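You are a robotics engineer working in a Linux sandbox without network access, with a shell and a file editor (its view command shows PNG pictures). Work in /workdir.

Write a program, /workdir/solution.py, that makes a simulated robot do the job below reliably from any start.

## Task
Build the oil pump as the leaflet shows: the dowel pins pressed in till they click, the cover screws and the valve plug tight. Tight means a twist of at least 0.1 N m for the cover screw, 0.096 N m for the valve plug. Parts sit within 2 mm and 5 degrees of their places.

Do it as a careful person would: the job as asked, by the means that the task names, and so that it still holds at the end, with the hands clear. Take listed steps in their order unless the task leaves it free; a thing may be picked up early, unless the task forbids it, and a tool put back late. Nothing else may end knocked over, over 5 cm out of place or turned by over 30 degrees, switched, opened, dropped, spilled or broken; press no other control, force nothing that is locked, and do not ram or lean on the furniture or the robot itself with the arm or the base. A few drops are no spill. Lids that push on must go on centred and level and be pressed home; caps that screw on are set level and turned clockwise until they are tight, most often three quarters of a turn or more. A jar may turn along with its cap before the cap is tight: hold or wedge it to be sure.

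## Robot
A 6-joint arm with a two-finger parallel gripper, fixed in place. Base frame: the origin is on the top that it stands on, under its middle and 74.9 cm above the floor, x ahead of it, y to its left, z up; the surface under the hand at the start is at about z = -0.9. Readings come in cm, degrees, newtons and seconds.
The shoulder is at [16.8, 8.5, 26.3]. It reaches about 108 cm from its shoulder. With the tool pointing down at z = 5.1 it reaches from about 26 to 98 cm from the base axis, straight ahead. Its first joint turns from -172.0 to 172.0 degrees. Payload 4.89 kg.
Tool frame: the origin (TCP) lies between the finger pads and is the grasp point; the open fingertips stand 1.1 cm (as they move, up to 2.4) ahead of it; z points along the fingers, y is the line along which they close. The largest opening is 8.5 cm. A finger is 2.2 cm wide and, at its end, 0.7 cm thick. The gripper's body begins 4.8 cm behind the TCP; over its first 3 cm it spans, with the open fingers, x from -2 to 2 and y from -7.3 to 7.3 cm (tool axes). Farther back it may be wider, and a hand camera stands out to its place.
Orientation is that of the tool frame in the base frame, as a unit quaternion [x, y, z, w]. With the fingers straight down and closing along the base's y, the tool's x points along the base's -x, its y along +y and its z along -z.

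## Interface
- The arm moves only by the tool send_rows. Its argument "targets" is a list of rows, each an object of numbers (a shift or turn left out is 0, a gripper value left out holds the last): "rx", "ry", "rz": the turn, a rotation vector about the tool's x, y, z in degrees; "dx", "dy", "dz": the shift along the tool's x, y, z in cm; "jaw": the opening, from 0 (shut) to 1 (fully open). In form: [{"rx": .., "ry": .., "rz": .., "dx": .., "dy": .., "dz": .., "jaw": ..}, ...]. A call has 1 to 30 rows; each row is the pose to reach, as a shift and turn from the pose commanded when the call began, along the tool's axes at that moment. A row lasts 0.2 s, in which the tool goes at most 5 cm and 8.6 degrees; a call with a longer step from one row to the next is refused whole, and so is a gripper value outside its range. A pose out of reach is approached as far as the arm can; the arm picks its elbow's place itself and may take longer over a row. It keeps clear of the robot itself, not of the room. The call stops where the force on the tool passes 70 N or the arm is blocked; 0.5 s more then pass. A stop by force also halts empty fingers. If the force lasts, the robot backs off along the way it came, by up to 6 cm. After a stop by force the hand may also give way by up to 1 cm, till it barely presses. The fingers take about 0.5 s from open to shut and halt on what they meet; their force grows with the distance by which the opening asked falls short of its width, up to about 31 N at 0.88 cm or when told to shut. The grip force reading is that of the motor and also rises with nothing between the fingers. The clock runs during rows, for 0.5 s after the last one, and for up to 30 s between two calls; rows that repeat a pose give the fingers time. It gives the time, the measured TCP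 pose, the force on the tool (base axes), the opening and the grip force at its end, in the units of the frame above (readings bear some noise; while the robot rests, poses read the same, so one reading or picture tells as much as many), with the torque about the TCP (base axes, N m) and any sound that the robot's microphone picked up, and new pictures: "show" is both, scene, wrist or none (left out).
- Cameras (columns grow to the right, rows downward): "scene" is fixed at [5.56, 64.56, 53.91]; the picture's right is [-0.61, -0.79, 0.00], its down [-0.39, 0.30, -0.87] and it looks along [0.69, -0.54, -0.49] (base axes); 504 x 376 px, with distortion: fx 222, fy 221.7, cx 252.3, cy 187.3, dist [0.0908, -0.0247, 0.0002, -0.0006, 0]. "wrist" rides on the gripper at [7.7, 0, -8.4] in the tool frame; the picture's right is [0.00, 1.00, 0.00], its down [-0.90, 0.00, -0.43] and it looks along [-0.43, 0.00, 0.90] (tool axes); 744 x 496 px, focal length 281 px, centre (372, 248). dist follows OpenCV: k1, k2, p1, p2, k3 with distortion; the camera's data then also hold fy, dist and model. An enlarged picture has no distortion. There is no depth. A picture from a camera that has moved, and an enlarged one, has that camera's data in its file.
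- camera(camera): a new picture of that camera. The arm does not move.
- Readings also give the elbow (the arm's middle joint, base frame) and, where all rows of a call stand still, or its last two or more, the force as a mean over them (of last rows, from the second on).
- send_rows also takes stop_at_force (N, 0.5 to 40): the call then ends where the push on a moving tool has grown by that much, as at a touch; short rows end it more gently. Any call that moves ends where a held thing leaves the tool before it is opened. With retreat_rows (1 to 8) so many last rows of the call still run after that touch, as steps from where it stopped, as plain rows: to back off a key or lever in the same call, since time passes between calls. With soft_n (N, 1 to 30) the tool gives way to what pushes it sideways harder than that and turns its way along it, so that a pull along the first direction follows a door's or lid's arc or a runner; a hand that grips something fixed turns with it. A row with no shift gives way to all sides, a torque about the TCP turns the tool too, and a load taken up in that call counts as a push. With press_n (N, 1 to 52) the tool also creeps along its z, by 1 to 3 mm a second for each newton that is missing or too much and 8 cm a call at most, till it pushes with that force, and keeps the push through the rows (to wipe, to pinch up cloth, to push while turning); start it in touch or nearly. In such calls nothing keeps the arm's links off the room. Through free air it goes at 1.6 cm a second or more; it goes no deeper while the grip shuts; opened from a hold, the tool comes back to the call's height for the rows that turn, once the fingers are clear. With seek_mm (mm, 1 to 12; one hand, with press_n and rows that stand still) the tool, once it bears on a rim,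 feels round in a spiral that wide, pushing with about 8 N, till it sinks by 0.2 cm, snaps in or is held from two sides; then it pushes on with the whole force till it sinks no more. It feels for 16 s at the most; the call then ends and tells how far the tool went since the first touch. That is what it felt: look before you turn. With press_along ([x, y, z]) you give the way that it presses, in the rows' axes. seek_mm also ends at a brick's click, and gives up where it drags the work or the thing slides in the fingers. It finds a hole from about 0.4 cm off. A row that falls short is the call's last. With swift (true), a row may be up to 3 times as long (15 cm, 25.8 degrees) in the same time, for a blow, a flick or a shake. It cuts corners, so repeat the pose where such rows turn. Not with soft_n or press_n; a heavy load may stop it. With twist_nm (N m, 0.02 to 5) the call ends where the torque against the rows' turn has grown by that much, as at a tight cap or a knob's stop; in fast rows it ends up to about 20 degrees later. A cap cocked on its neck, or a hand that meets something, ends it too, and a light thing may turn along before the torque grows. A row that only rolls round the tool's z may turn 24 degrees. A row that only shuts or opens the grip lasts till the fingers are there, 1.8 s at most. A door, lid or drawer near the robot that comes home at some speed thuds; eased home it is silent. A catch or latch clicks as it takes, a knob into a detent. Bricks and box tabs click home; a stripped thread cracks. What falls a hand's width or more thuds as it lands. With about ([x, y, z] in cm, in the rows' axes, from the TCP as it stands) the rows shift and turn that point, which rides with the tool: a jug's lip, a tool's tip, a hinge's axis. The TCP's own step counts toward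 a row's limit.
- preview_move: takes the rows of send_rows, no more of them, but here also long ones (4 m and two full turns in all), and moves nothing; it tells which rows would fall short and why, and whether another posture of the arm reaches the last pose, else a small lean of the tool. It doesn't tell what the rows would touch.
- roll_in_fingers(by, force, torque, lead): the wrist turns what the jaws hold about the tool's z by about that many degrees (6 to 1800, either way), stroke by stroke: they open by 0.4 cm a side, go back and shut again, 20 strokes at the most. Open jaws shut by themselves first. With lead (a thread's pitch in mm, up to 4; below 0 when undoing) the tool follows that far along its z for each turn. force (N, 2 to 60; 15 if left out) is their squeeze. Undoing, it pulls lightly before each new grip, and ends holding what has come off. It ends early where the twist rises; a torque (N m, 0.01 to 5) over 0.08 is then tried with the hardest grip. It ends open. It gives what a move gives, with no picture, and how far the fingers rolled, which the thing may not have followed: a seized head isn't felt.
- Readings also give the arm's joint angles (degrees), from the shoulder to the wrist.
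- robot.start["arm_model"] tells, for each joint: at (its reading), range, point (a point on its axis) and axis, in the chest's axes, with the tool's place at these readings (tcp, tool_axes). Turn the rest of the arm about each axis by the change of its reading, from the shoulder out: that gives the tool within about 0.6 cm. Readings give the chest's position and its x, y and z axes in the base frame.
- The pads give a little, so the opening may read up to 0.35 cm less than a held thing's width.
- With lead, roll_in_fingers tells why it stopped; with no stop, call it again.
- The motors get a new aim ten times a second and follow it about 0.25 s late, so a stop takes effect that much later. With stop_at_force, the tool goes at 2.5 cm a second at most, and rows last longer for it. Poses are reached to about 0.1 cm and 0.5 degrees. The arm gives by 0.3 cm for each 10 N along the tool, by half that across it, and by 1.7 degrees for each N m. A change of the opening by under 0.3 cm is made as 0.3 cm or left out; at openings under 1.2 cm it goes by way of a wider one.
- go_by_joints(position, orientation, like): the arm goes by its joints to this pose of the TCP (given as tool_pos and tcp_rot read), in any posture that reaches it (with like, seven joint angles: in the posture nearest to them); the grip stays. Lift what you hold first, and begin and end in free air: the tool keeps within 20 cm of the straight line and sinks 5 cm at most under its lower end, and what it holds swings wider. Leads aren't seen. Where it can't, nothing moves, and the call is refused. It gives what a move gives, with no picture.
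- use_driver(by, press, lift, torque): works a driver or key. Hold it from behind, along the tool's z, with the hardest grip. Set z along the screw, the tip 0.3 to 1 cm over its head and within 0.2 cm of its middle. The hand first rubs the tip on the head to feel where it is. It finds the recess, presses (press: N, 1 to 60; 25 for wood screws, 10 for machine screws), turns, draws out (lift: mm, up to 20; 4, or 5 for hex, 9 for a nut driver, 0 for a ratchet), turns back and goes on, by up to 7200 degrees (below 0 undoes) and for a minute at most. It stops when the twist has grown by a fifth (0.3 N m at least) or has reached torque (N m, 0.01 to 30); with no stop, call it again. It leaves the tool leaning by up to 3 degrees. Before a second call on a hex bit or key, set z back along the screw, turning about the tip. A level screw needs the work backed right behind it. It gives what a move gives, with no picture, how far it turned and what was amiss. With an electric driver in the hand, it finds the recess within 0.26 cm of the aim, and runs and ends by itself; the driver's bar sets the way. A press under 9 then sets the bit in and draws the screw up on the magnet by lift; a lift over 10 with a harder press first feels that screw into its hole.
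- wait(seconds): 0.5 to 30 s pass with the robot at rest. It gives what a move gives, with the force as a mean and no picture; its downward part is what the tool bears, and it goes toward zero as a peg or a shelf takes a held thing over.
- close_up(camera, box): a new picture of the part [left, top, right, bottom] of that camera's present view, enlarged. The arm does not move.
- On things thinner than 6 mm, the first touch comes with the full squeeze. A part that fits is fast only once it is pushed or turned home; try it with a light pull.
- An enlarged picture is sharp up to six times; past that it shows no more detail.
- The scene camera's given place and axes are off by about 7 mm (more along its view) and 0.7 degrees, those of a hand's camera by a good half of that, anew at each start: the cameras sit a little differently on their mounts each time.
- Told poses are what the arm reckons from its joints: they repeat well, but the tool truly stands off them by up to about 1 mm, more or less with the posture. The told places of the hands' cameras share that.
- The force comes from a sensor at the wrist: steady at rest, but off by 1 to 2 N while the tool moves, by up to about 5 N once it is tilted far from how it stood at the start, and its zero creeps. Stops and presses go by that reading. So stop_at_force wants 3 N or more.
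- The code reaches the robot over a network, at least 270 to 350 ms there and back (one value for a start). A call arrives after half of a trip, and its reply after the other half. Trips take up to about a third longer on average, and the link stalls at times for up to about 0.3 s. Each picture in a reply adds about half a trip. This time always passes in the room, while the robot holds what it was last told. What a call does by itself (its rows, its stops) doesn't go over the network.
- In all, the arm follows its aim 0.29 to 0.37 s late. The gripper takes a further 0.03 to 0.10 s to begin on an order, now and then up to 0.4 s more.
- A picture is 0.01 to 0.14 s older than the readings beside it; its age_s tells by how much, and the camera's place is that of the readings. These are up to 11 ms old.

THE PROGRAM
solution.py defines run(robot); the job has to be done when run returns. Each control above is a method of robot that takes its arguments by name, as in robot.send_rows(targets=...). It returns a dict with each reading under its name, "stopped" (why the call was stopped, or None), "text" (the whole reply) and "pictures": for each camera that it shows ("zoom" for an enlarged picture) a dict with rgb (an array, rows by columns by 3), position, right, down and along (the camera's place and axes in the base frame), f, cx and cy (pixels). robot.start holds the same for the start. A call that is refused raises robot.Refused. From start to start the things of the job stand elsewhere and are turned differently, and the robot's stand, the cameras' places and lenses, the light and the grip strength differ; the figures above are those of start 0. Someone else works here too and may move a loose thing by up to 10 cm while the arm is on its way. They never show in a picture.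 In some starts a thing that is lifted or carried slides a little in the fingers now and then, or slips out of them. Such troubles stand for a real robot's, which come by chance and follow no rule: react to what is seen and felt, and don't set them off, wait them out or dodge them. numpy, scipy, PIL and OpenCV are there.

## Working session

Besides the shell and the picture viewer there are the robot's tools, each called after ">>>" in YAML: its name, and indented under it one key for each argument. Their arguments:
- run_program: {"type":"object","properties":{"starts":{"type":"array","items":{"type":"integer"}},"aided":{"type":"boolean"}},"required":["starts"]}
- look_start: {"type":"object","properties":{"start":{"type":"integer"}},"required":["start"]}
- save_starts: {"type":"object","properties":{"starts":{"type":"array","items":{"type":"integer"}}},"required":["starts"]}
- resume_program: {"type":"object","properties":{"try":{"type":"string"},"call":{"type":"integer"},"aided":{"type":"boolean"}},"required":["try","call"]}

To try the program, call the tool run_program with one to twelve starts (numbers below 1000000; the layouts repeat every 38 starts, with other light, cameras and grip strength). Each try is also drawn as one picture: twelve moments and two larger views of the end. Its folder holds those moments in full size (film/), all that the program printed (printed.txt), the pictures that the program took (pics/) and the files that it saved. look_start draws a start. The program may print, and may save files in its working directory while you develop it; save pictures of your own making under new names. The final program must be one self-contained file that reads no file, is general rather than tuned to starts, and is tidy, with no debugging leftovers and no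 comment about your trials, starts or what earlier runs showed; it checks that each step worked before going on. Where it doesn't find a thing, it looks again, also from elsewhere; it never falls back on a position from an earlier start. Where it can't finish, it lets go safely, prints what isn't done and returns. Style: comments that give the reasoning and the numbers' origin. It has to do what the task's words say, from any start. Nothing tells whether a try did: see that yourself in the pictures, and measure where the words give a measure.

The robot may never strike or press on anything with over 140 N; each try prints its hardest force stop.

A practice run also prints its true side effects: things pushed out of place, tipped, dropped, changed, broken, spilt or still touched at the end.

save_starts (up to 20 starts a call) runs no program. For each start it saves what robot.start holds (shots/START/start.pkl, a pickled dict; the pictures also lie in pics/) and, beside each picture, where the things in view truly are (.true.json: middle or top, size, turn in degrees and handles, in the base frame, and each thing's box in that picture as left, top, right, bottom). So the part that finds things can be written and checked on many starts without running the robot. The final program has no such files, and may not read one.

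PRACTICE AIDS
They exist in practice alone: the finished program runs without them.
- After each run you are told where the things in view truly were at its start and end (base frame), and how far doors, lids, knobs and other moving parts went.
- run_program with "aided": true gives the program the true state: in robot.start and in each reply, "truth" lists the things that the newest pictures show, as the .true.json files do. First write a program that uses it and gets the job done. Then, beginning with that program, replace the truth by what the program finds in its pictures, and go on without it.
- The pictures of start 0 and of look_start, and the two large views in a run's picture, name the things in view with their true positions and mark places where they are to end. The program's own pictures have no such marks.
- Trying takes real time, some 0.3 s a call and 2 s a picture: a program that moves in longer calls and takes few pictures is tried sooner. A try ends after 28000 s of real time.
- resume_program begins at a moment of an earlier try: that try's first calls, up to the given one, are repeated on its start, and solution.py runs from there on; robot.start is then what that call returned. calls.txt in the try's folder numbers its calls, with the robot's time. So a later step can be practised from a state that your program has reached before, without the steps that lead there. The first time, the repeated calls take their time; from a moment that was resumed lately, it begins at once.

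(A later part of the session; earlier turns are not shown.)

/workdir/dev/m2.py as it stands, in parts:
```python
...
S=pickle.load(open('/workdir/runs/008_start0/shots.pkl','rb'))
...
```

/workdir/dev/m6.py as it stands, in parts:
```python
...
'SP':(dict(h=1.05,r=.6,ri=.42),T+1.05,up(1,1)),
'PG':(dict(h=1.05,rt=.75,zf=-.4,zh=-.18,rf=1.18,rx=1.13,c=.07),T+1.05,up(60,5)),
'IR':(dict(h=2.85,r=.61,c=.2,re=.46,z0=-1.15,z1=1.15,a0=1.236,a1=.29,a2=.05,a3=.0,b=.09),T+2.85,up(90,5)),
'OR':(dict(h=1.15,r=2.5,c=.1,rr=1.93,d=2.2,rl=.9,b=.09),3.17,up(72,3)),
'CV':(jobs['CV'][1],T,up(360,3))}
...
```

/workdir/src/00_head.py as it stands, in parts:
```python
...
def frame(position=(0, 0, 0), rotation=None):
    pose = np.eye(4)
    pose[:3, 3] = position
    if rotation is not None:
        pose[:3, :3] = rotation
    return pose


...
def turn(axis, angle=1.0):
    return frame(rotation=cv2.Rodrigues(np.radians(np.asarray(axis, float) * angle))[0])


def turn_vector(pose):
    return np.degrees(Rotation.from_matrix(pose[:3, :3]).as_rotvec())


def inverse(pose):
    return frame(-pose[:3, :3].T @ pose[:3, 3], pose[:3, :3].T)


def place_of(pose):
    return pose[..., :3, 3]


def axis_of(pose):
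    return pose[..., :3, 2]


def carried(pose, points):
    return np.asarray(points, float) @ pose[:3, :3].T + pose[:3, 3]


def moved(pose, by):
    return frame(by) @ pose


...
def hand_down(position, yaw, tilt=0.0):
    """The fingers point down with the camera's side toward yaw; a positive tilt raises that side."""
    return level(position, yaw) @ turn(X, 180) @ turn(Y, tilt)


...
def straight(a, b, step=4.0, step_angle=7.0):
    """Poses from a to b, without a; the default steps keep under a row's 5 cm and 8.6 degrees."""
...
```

View /workdir/pics/m.png

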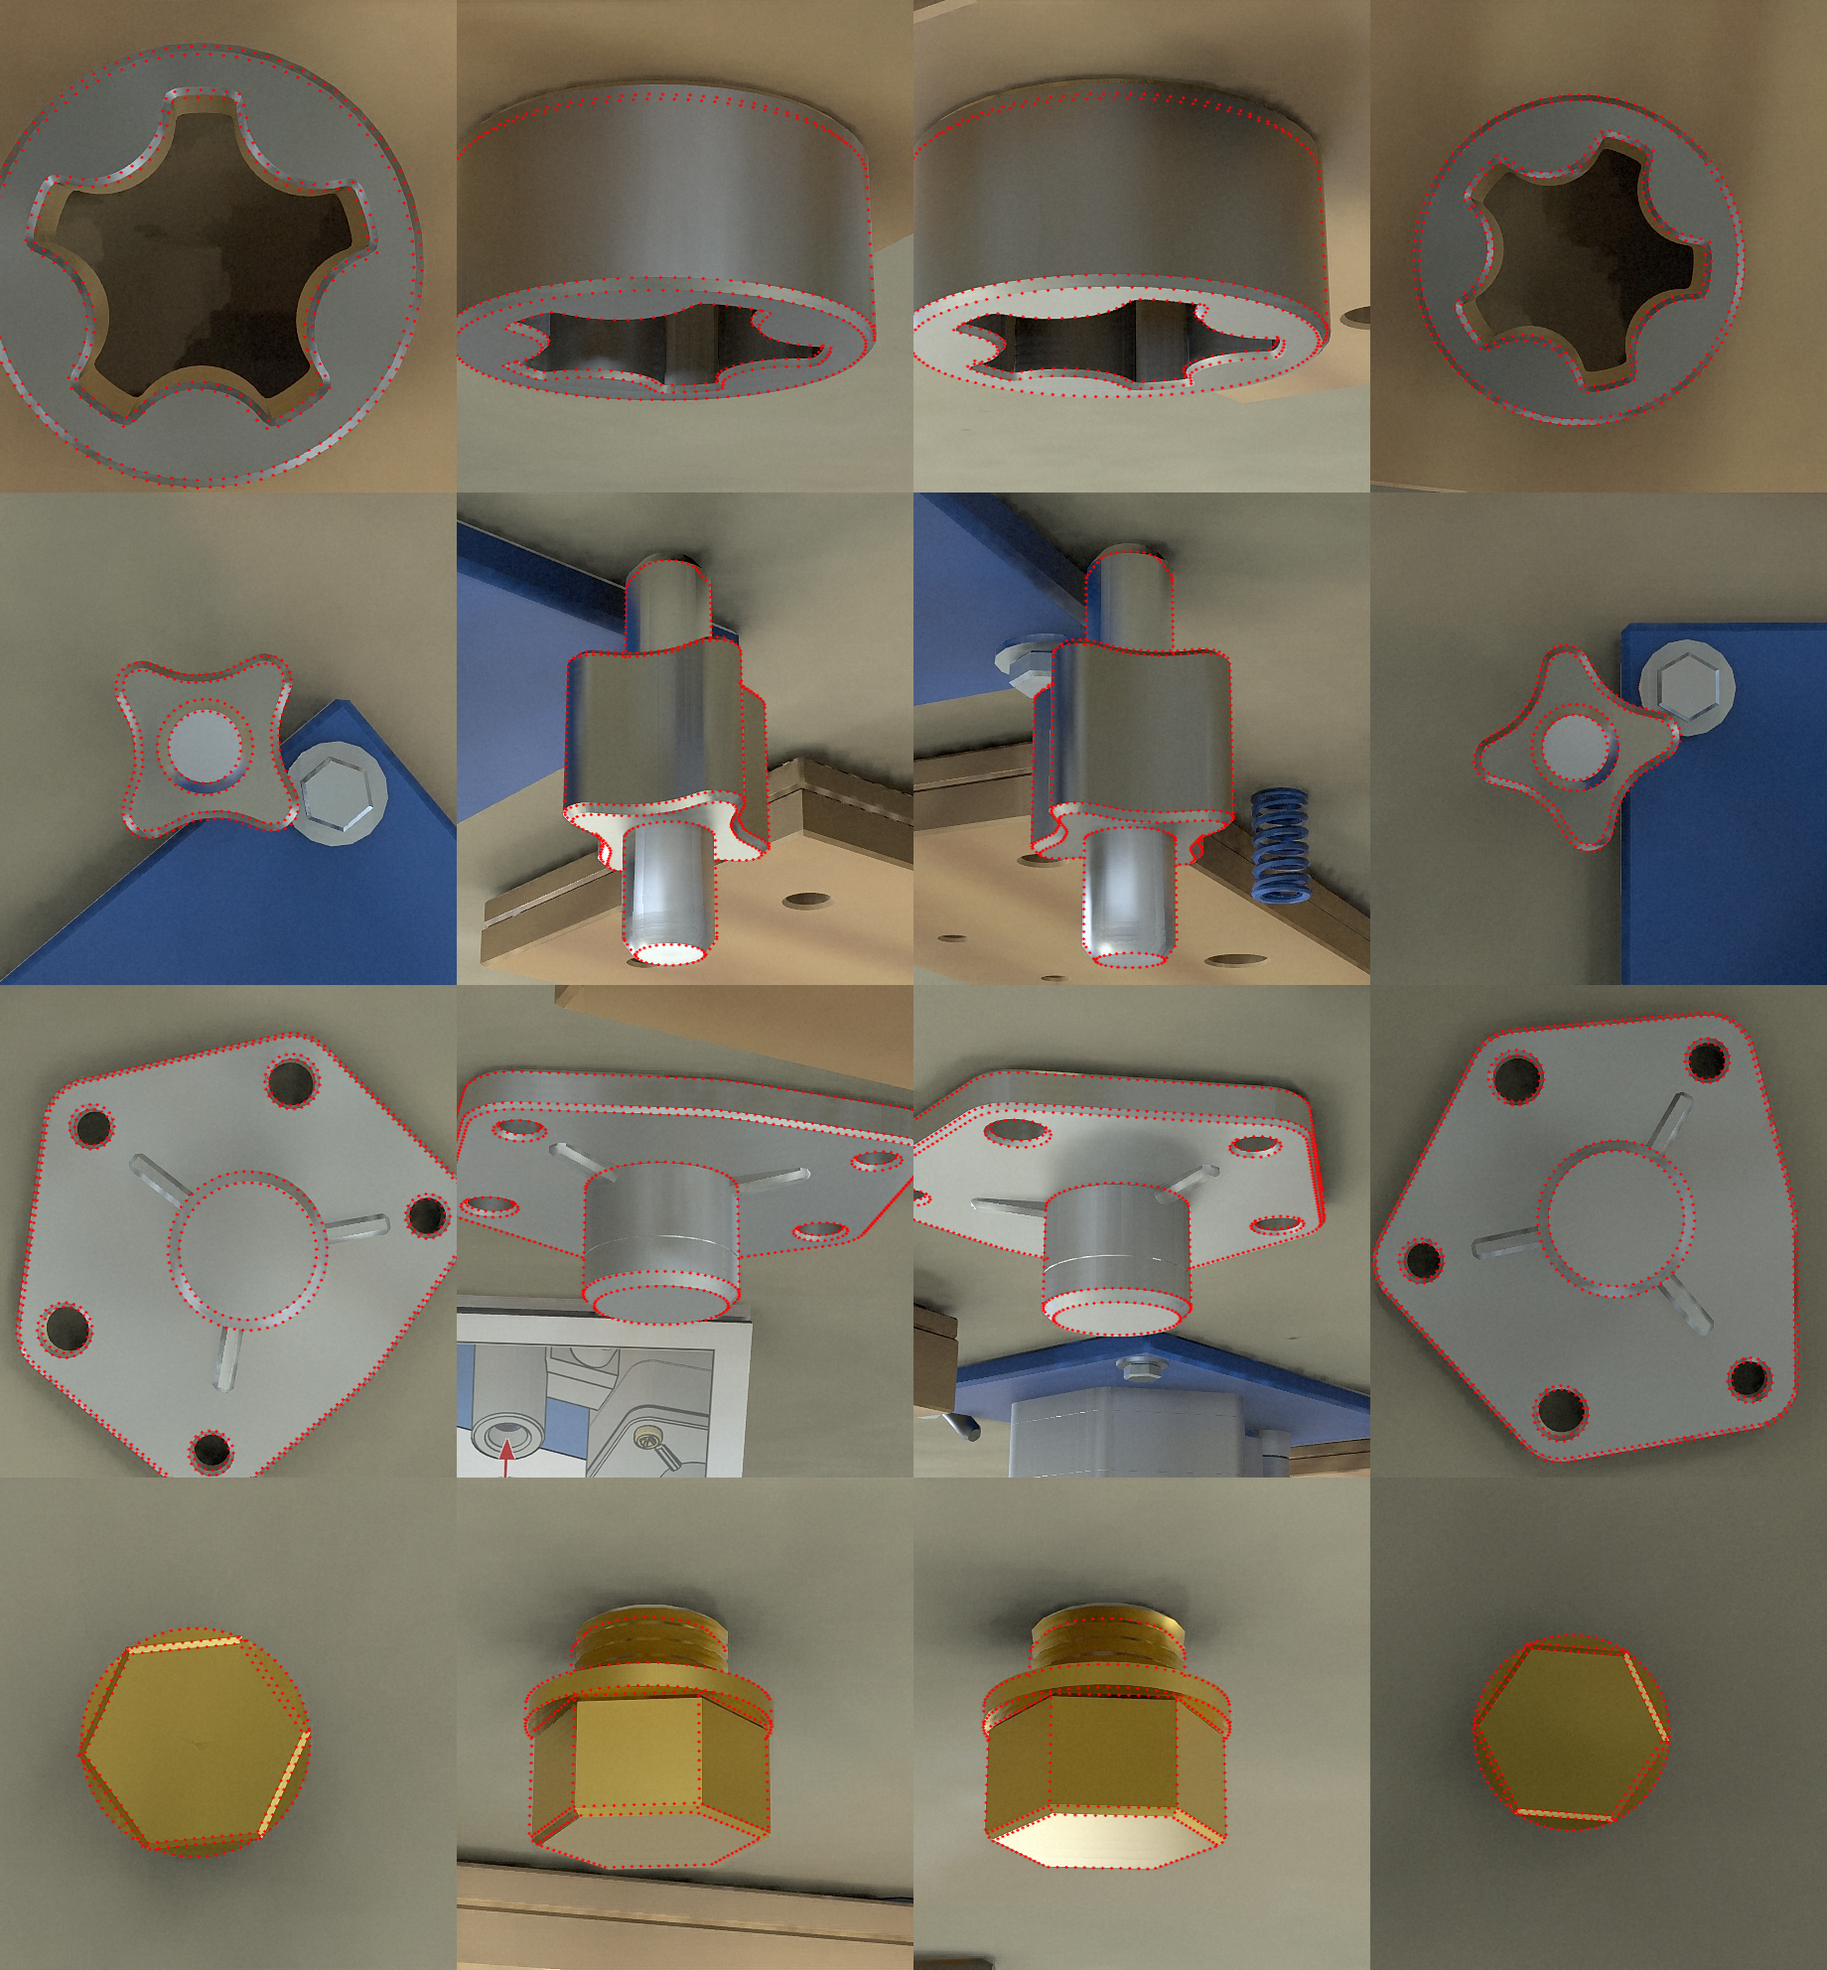

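```bash
cd /workdir && sed -i "s/dict(h=1.05,rt=.75,zf=-.4,zh=-.18,rf=1.18,rx=1.13,c=.07),T+1.05/dict(h=1.09,rt=.76,zf=-.27,zh=-.05,rf=1.19,rx=1.14,c=.07),T+1.02/; s/dict(h=1.15,r=2.5,c=.1,rr=1.93,d=2.2,rl=.9,b=.09),3.17/dict(h=1.2,r=2.57,c=.11,rr=1.97,d=2.26,rl=.93,b=.08),3.16/" dev/m6.py && python3 dev/m6.py OR PG | grep -v search; python3 dev/m6.py dw sc PL SP | grep -v search
```

```text
== OR
{'h': 1.216, 'r': 2.582, 'c': 0.108, 'rr': 1.973, 'd': 2.295, 'rl': 0.959, 'b': 0.084}
    [ 73.483 -28.899   3.125] [0. 0. 1.] -1.0 agree 0.834
    [ 73.488 -28.919   3.186] [0. 0. 1.] -0.7 agree 0.825
== PG
{'h': 1.069, 'rt': 0.805, 'zf': -0.28, 'zh': -0.045, 'rf': 1.188, 'rx': 1.138, 'c': 0.064}
    [53.275 16.63   0.152] [0. 0. 1.] 35.2 agree 0.798
    [53.282 16.624  0.184] [0. 0. 1.] 35.8 agree 0.824
== dw
{'h': 1.137, 'r': 0.395, 'c': 0.202, 're': 0.281, 'c2': 0.222, 're2': 0.287}
    [60.73   2.496 -0.58 ] [0.702 0.712 0.019] 43.9 agree 0.813
    [60.714  2.508 -0.514] [0.702 0.712 0.004] 25.4 agree 0.867
== sc
{'h': 1.07, 'r': 0.289, 'c': 0.021, 're': 0.178, 'hh': 0.421, 'rh': 0.556, 'ch': 0.117, 'rt': 0.45, 'rr': 0.297}
    [55.852 28.564 -0.528] [0.629 0.762 0.157] 49.9 agree 0.682
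    [55.838 28.546 -0.464] [0.61  0.775 0.163] 50.1 agree 0.691
== PL
{'h': 1.032, 'r': 0.719, 'c': 0.148, 're': 0.595}
    [30.459  8.371  0.1  ] [0. 0. 1.] 0.0 agree 0.746
    [30.436  8.301  0.026] [0. 0. 1.] 0.0 agree 0.797
== SP
{'h': 1.045, 'r': 0.612, 'ri': 0.418}
    [40.297  1.822  0.173] [0. 0. 1.] 0.0 agree 0.734
    [40.298  1.806  0.113] [0. 0. 1.] 0.0 agree 0.737
```

View /workdir/pics/m.png

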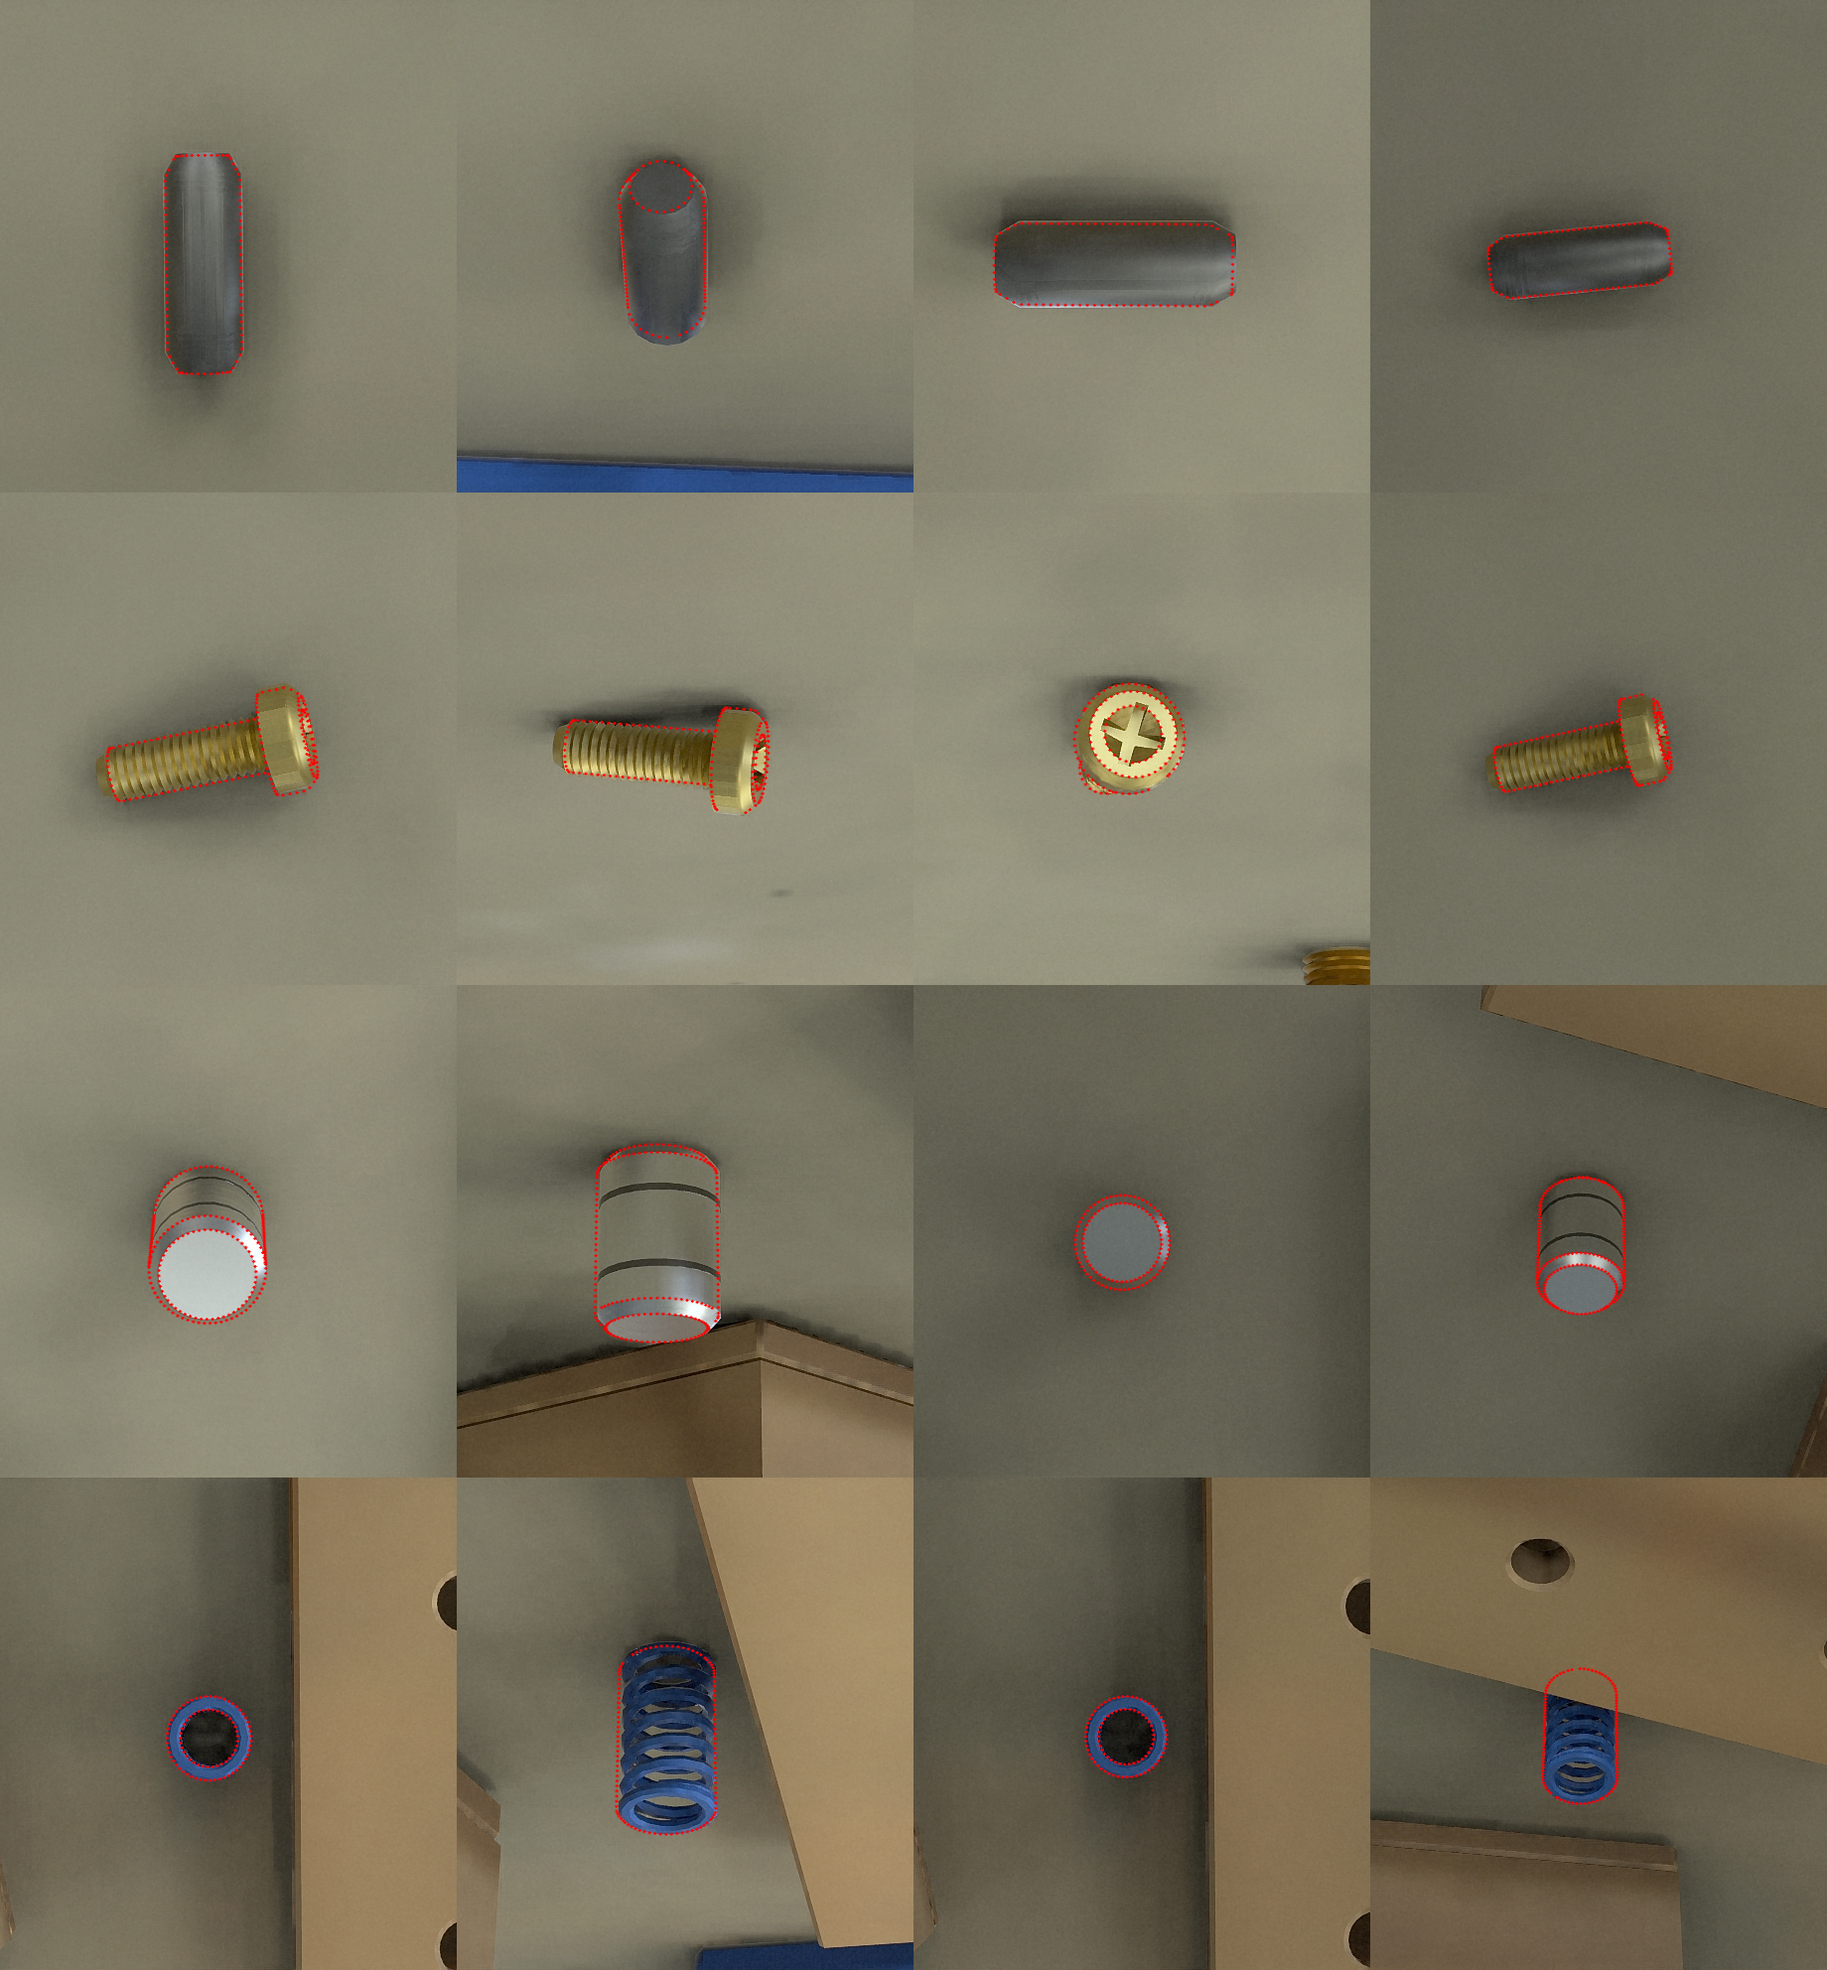

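```bash
cd /workdir && cat > exp/base2.py <<'EOF'
import pickle
np.set_printoptions(precision=3,suppress=True,linewidth=170)
CAMERA=frame((7.725,-0.036,-8.472),np.c_[(0,1,0),(-0.90274,0,-0.43019),(-0.43019,0,0.90274)])
class Arm:
    def __init__(s,robot):
        s.robot=robot; s.note(robot.start); s.aim=s.pose
    def note(s,r):
        s.reply=r; s.pose=frame(r['tool_pos'],Rotation.from_quat(r['tcp_rot']).as_matrix()); s.force=np.array(r['ft_force']); return r
    def send(s,poses,jaw=None,**kw):
        for i in range(0,len(poses),30):
            rows=[]
            for p in poses[i:i+30]:
                st=inverse(s.aim)@p
                row=dict(zip(('dx','dy','dz','rx','ry','rz'),map(float,np.r_[place_of(st),turn_vector(st)])))
                if jaw is not None: row['jaw']=jaw/8.5
                rows.append(row)
            r=s.note(s.robot.send_rows(targets=rows,**kw)); s.aim=p
            if r['stopped'] or 'press_n' in kw or 'soft_n' in kw: s.aim=s.pose
            if r['stopped']: break
        return r
    def go(s,pose,step=4,**kw): return s.send(straight(s.aim,pose,step),**kw)
    def err(s,pose=None):
        pose=s.aim if pose is None else pose
        return np.r_[place_of(s.pose)-place_of(pose),turn_vector(s.pose@inverse(pose))]
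    def jaw(s,w,n=1): return s.send([s.aim]*n,jaw=w)
EOF
cat > exp/e6.py <<'EOF'
def run(robot):
    a=Arm(robot)
    for p,y,t in (((45,-10,34),180,0),((70,12,20),150,0),((70,12,8),120,30),((70,12,8),200,0)):
        a.go(hand_down(p,y,t)); print('move',a.err(),a.reply['time'])
        a.send([a.aim]); print('  rest',a.err())
        a.send([a.aim]*3); print('  rest',a.err())
    for d in (.02,.02,.02,.05,-.02,-.02,-.05,-.1):
        a.go(moved(a.aim,(d,d,d))); print('step',d,a.err())
    print(a.reply['text'])
    for w,t,roll in ((0,0,0),(1.5,0,0),(3,0,0),(6,0,0),(1.5,20,0),(1.5,45,0),(1.5,60,0),(1.5,-30,0),(1.5,0,15)):
        T=hand_down((70,12,3),200,t)@turn(X,roll)
        a.go(T,jaw=w); a.jaw(w)
        r=a.go(moved(T,(0,0,-3)),step=.15,stop_at_force=4)
        print('touch',w,t,roll,r['tool_pos'],r['ft_force'],r['opening'],r['stopped'])
        a.send([a.aim]*2); print('   rest',a.reply['tool_pos'],a.reply['ft_force'])
        a.go(T); print('   back',a.err())
    print(r['text'])
EOF
cat src/00_head.py src/20_shapes.py src/30_vision.py exp/base2.py exp/e6.py > solution.py
```

```text
(no output)
```

>>> run_program:
  starts: [0]

```text
start 0: the program ran to its end; ended at 115 s after 65 calls; force stops 0; side effects: none; picture: runs/009_start0/film.png
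truly, at the start (base frame, cm): outer rotor middle [73.5, -28.9, 3.2], turned 143.0 degrees; inner rotor middle [46.1, -8.0, 2.0], turned -86.0 degrees; pump cover middle [58.0, -32.4, 0.6], turned 138.0 degrees; relief plunger middle [30.5, 8.3, 0.1], turned -161.0 degrees; relief spring middle [40.3, 1.8, 0.2], turned 131.0 degrees; dowel pin middle [60.7, 2.5, -0.5], turned -45.0 degrees; cover screw middle [55.8, 28.5, -0.5], turned 174.0 degrees; cover screw middle [31.1, 21.6, -0.5], turned -179.0 degrees; cover screw middle [28.3, 19.6, -0.5], turned 87.0 degrees; valve plug middle [53.3, 16.6, 0.2], turned -84.0 degrees; leaflet middle [32.8, -36.0, 12.4], turned 143.0 degrees; stubby screwdriver middle [33.5, -3.5, 4.7], turned -123.0 degrees; screwdriver stand middle [33.7, -3.2, 1.2], turned 142.0 degrees
truly, at the end (base frame, cm): outer rotor middle [73.5, -28.9, 3.2], turned 143.0 degrees; inner rotor middle [46.1, -8.0, 2.0], turned -86.0 degrees; pump cover middle [58.0, -32.4, 0.6], turned 138.0 degrees; relief plunger middle [30.5, 8.3, 0.1], turned -161.0 degrees; relief spring middle [40.3, 1.8, 0.2], turned 131.0 degrees; dowel pin middle [60.7, 2.5, -0.5], turned -45.0 degrees; dowel pin middle [64.7, -8.9, 0.0], turned 41.0 degrees; valve plug middle [53.3, 16.6, 0.2], turned -84.0 degrees; screw block middle [42.2, 9.2, 0.0], turned 130.0 degrees; rotor block middle [71.4, -25.8, 0.6], turned 123.0 degrees; screwdriver stand middle [33.7, -3.2, 1.2], turned 142.0 degrees; stubby screwdriver middle [33.5, -3.5, 4.7], turned -123.0 degrees
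l got
   rest [69.97, 11.97, 1.44] [-1.1, -0.5, -0.3]
   back [-0.02  0.04 -0.04 -0.   -0.   -0.19]
touch 6 0 0 [70.01, 12.03, 0.97] [-0.6, -0.2, 0.5] 6.01 stopped in row 16: the force on the tool changed by as much as was asked; the commanded pose now lies on the row's line, as far along as the tool got
   rest [70.01, 12.03, 0.97] [-0.2, -0.3, -0.1]
   back [-0.02  0.    0.03 -0.   -0.   -0.19]
touch 1.5 20 0 [70.0, 11.99, 1.73] [0.0, -0.6, -0.2] 1.51 stopped in row 11: the force on the tool changed by as much as was asked; the commanded pose now lies on the row's line, as far along as the tool got
   rest [70.0, 11.99, 1.73] [0.0, -0.2, -0.7]
   back [ 0.01  -0.03   0.    -0.002 -0.119 -0.226]
touch 1.5 45 0 [70.05, 11.98, 1.57] [1.3, -0.6, -0.6] 1.51 stopped in row 12: the force on the tool changed by as much as was asked; the commanded pose now lies on the row's line, as far along as the tool got
   rest [70.05, 11.97, 1.57] [1.0, -0.7, -1.6]
   back [-0.09   0.03  -0.01   0.323 -0.088 -0.313]
touch 1.5 60 0 [69.97, 11.97, 1.24] [2.1, -0.8, -0.1] 1.51 stopped in row 15: the force on the tool changed by as much as was asked; the commanded pose now lies on the row's line, as far along as the tool got
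   rest [69.97, 11.97, 1.25] [2.3, -1.1, -0.3]
   back [ 0.     0.08  -0.01  -0.116  0.191  0.126]
touch 1.5 -30 0 [70.02, 11.98, 1.74] [-0.1, -0.6, 1.2] 1.51 stopped in row 11: the force on the tool changed by as much as was asked; the commanded pose now lies on the row's line, as far along as the tool got
   rest [70.02, 11.98, 1.74] [0.0, -0.8, 1.0]
   back [-0.11   0.06  -0.04   0.218 -0.094 -0.268]
touch 1.5 0 15 [69.99, 12.0, 1.75] [0.1, -0.7, 0.8] 1.51 stopped in row 11: the force on the tool changed by as much as was asked; the commanded pose now lies on the row's line, as far along as the tool got
   rest [69.99, 12.0, 1.75] [0.2, -0.4, 0.9]
   back [-0.03   0.01   0.01  -0.072  0.077  0.09 ]
time: 112.1
tool_pos: [69.99, 12.0, 1.75]
tcp_rot: [-0.169, 0.977, -0.126, 0.024]
ft_force: [0.1, -0.7, 0.8]
wrist_torque: [0.1, 0.04, 0.0]
opening: 1.51
finger_force: 0.0
joint angles: [4.1, 45.1, 0.0, 99.3, 148.7, 104.2, -16.2]
elbow: [36.01, 2.81, 56.3]
joints allow a turn about the tool's z of: [190.0, -160.0]
chest position: [0.02, -0.02, 26.3]
chest axes: [[1.0, 0.0, 0.0], [0.0, 1.0, 0.0], [0.0, 0.0, 1.0]]
stopped in row 11: the force on the tool changed by as much as was asked; the commanded pose now lies on the row's line, as far along as the tool got
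```

```bash
cd /workdir && cut -c1-110 runs/009_start0/printed.txt | head -48
```

```text
move [ 0.03   0.    -0.02  -0.115  0.115  0.   ] 1.6
  rest [ 0.02 -0.01 -0.02  0.    0.    0.  ]
  rest [ 0.02 -0.01 -0.02  0.    0.    0.  ]
move [ 0.     0.06   0.01   0.14   0.081 -0.128] 7.7
  rest [ 0.     0.02   0.01   0.221 -0.059 -0.128]
  rest [ 0.     0.02   0.01   0.221 -0.059 -0.128]
move [ 0.01  -0.04  -0.01  -0.07   0.133  0.168] 12.9
  rest [ 0.01  -0.02   0.01  -0.115 -0.003  0.304]
  rest [ 0.01  -0.02   0.01  -0.115 -0.003  0.304]
move [ 0.03   0.     0.01   0.02  -0.113 -0.077] 19.4
  rest [ 0.03   0.     0.01   0.02  -0.113 -0.19 ]
  rest [ 0.03   0.     0.01   0.02  -0.113 -0.19 ]
step 0.02 [ 0.01  -0.02  -0.01   0.02  -0.113 -0.19 ]
step 0.02 [-0.01  -0.04  -0.03   0.02  -0.113 -0.19 ]
step 0.02 [-0.03  -0.06  -0.05   0.02  -0.113 -0.19 ]
step 0.05 [-0.03   0.     0.02   0.02  -0.113 -0.19 ]
step -0.02 [-0.01   0.01   0.04   0.02  -0.113 -0.19 ]
step -0.02 [ 0.01   0.03   0.06   0.02  -0.113 -0.19 ]
step -0.05 [ 0.01  -0.02  -0.01   0.02  -0.113 -0.19 ]
step -0.1 [ 0.05   0.02   0.     0.02  -0.113 -0.19 ]
time: 32.0
tool_pos: [69.97, 11.94, 7.92]
tcp_rot: [-0.172, 0.985, 0.0, 0.001]
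ft_force: [-0.2, -0.3, -1.4]
wrist_torque: [0.04, 0.0, 0.0]
opening: 8.53
finger_force: 0.0
joint angles: [-1.3, 37.7, 0.0, 97.4, 135.3, 90.0, -21.2]
elbow: [31.99, 0.11, 59.91]
joints allow a turn about the tool's z of: [190.0, -150.0]
chest position: [0.02, -0.02, 26.3]
chest axes: [[1.0, 0.0, 0.0], [0.0, 1.0, 0.0], [0.0, 0.0, 1.0]]
touch 0 0 0 [70.01, 11.97, 1.48] [-0.4, 0.0, 0.5] 0.0 stopped in row 13: the force on the tool changed by as m
   rest [70.01, 11.97, 1.48] [-0.1, -0.3, 0.1]
   back [-0.02   0.01   0.03  -0.    -0.     0.282]
touch 1.5 0 0 [70.0, 12.05, 1.51] [-0.4, -0.5, 0.3] 1.48 stopped in row 12: the force on the tool changed by a
   rest [70.0, 12.05, 1.51] [-0.2, -0.5, -0.4]
   back [-0.03 -0.03 -0.04 -0.   -0.   -0.19]
touch 3 0 0 [69.97, 11.97, 1.44] [-0.5, -0.6, 0.2] 2.99 stopped in row 13: the force on the tool changed by as
   rest [69.97, 11.97, 1.44] [-1.1, -0.5, -0.3]
   back [-0.02  0.04 -0.04 -0.   -0.   -0.19]
touch 6 0 0 [70.01, 12.03, 0.97] [-0.6, -0.2, 0.5] 6.01 stopped in row 16: the force on the tool changed by as
   rest [70.01, 12.03, 0.97] [-0.2, -0.3, -0.1]
   back [-0.02  0.    0.03 -0.   -0.   -0.19]
touch 1.5 20 0 [70.0, 11.99, 1.73] [0.0, -0.6, -0.2] 1.51 stopped in row 11: the force on the tool changed by 
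   rest [70.0, 11.99, 1.73] [0.0, -0.2, -0.7]
   back [ 0.01  -0.03   0.    -0.002 -0.119 -0.226]
touch 1.5 45 0 [70.05, 11.98, 1.57] [1.3, -0.6, -0.6] 1.51 stopped in row 12: the force on the tool changed by
```

```bash
cd /workdir && cat >> exp/base2.py <<'EOF'
def look_pose(target,yaw,tilt,dist):
    T=hand_down((0,0,0),yaw,tilt); C=T@CAMERA
    return moved(T,np.array(target)-axis_of(C)*dist-place_of(C))
def zoom(a,P,width):
    d=carried(inverse(a.pose@CAMERA),P); u,v=np.array([372,248])+281.2*d[:2]/d[2]
    w=min(744,max(124,281.2*width/d[2])); h=w*2/3
    l=min(max(0,u-w/2),744-w); t=min(max(0,v-h/2),496-h)
    pic=a.robot.close_up(camera='wrist',box=[int(l),int(t),int(l+w),int(t+h)])['pictures']['zoom']
    pic['tool']=a.pose; pic['aim']=a.aim; pic['opening']=a.reply['opening']
    return pic
EOF
cat > exp/e7.py <<'EOF'
def run(robot):
    a=Arm(robot); P=np.array([57.8,-10.7,5.16]); S=[]
    a.go(hand_down((45,-10,34),180))
    T=look_pose(P,180,15,16); a.go(T); a.send([a.aim])
    for d in [(0,0,0)]+[(0,.025,0)]*8+[(0,-.025,0)]*6+[(.025,0,0)]*8+[(-.025,0,0)]*6:
        a.go(moved(a.aim,d)); S.append(zoom(a,P,12))
    for y,t in ((90,0),(130,25),(230,-10),(270,30),(180,45),(150,-15),(300,10),(200,20)):
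        a.go(look_pose(P,y,t,17)); S.append(zoom(a,P,13)); a.send([a.aim]); S.append(zoom(a,P,13))
    pickle.dump(S,open('shots.pkl','wb'))
EOF
cat src/00_head.py src/20_shapes.py src/30_vision.py exp/base2.py exp/e7.py > solution.py; cat dev/m4.py | head -30
```

```text
from m2 import *
R=rz(x[9]); c=x[6:9]
def M(L):
    P=np.vstack([l[0] for l in L]);T=np.vstack([l[1] for l in L]); return m,P@R.T+c,T@R.T
def line(a,b,n=30):
    a,b=np.array(a,float),np.array(b,float); t=np.linspace(.05,.95,n)[:,None]; return a+(b-a)*t,np.tile(b-a,(n,1))
X,e=tri([(S['tower0'],(372,258)),(S['tower1'],(370,284)),(S['tower2'],(341,276)),(S['tower3'],(319,294))],m); X=(X-c)@R; print(X,e)
tw=lambda y,p: M([circ(y[0],y[1],y[2],y[3]),circ(y[0],y[1],y[2]-y[4],y[5]),circ(y[0],y[1],y[2],y[6]),circ(y[0],y[1],y[2]-y[7],y[8])])
pics=[S[f'tower{k}'] for k in range(5)]
y=fit(pics,tw,[*X,.9,.15,.75,1.35,.1,1.45],(5,3,2,2)); print('tower',y)
# plate, washers
X,e=tri([(S['tower3'],(917-744,868-496)),(S['pump1'],(1353-744,1345-992))],m); print('washer',(X-c)@R,e)
def pl(y,p):
    x0,x1,y0,y1,z,bx0,bx1,by,bz,br=y
    return M([line([x0,y0,z],[x1,y0,z]),line([x0,y1,z],[x1,y1,z]),line([x0,y0,z],[x0,y1,z]),line([x1,y0,z],[x1,y1,z])]+[circ(a,(y0+y1)/2+b,bz,br) for a in(bx0,bx1) for b in(by,-by)])
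pics=[S[f'pump{k}'] for k in range(5)]
y=fit(pics,pl,[-7.1,11.9,-6,6.6,-5.3,-6.1,10.9,5.3,-5.1,.8],(8,5,3,2,2)); print('plate',y); draw(pics[:4],pl,y,'/workdir/pics/m2.png')
X,e=tri([(S['pump1'],(1025-744,1250-992)),(S['pump0'],proj(S['pump0'],np.array([0.713,-0.191,0.25,0.414,0.138,-0.109]),np.array([57.762,-10.666,5.173])+rz(129.974)@[.44,.03,0]))],m); print('shaft',(X-c)@R,e)
sh=lambda y,p: M([circ(y[0],y[1],y[2],y[3]),circ(y[0],y[1],y[2]-y[4],y[5])])
y=fit([S[f'top{k}'] for k in range(5)],sh,[*((X-c)@R),.8,.15,.65],(5,3,2,2)); print('shaft',y)
T0=c[2]-6
a=rect(S['top0'],c,R[:,0],R[:,1],(-5,5),(-4.5,5.5),75)
def side(n,P,xr,yr,s):
    C,A=cam(S[n],m); v=np.array(P)-C; v[2]=0; v/=np.linalg.norm(v); return rect(S[n],np.array(P),np.cross(v,[0,0,1]),np.array([0,0,1.]),xr,yr,s)
def top(n,P,yaw,r,s):
    Q=rz(yaw); return rect(S[n],np.array(P),Q[:,0],Q[:,1],(-r,r),(-r,r),s)
b=top('CV0',[58,-32.55,T0+.7],138,5,75)
d=top('OR0',[73.5,-29.05,T0+5.2],143,3,125); e=top('IR0',[46.15,-8.1,T0+3.9],-86,3,125)
cv2.imwrite('/workdir/pics/m.png',np.vstack([np.hstack([a,b]),np.hstack([d,e])])[...,::-1])
ims=[side('PG1',[53.4,16.5,T0],(-1.5,1.5),(-.5,3),160),side('PL1',[30.6,8.25,T0],(-1.5,1.5),(-.5,3),160),side('SP1',[40.4,1.7,T0],(-1.5,1.5),(-.5,3),160)]
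```

>>> run_program:
  starts: [0]

```text
start 0: the program ran to its end; ended at 105 s after 93 calls; force stops 0; side effects: none; picture: runs/010_start0/film.png
truly, at the start (base frame, cm): outer rotor middle [73.5, -28.9, 3.2], turned 143.0 degrees; inner rotor middle [46.1, -8.0, 2.0], turned -86.0 degrees; pump cover middle [58.0, -32.4, 0.6], turned 138.0 degrees; relief plunger middle [30.5, 8.3, 0.1], turned -161.0 degrees; relief spring middle [40.3, 1.8, 0.2], turned 131.0 degrees; dowel pin middle [60.7, 2.5, -0.5], turned -45.0 degrees; cover screw middle [55.8, 28.5, -0.5], turned 174.0 degrees; cover screw middle [31.1, 21.6, -0.5], turned -179.0 degrees; cover screw middle [28.3, 19.6, -0.5], turned 87.0 degrees; valve plug middle [53.3, 16.6, 0.2], turned -84.0 degrees; leaflet middle [32.8, -36.0, 12.4], turned 143.0 degrees; stubby screwdriver middle [33.5, -3.5, 4.7], turned -123.0 degrees; screwdriver stand middle [33.7, -3.2, 1.2], turned 142.0 degrees
truly, at the end (base frame, cm): outer rotor middle [73.5, -28.9, 3.2], turned 143.0 degrees; inner rotor middle [46.1, -8.0, 2.0], turned -86.0 degrees; pump cover middle [58.0, -32.4, 0.6], turned 138.0 degrees; relief plunger middle [30.5, 8.3, 0.1], turned -161.0 degrees; relief spring middle [40.3, 1.8, 0.2], turned 131.0 degrees; dowel pin middle [64.7, -8.9, 0.0], turned 41.0 degrees; valve plug middle [53.3, 16.6, 0.2], turned -84.0 degrees; rotor block middle [71.4, -25.8, 0.6], turned 123.0 degrees; stubby screwdriver middle [33.5, -3.5, 4.7], turned -123.0 degrees; screw block middle [42.2, 9.2, 0.0], turned 130.0 degrees; screwdriver stand middle [33.7, -3.2, 1.2], turned 142.0 degrees; leaflet middle [32.8, -36.0, 12.4], turned 143.0 degrees
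```

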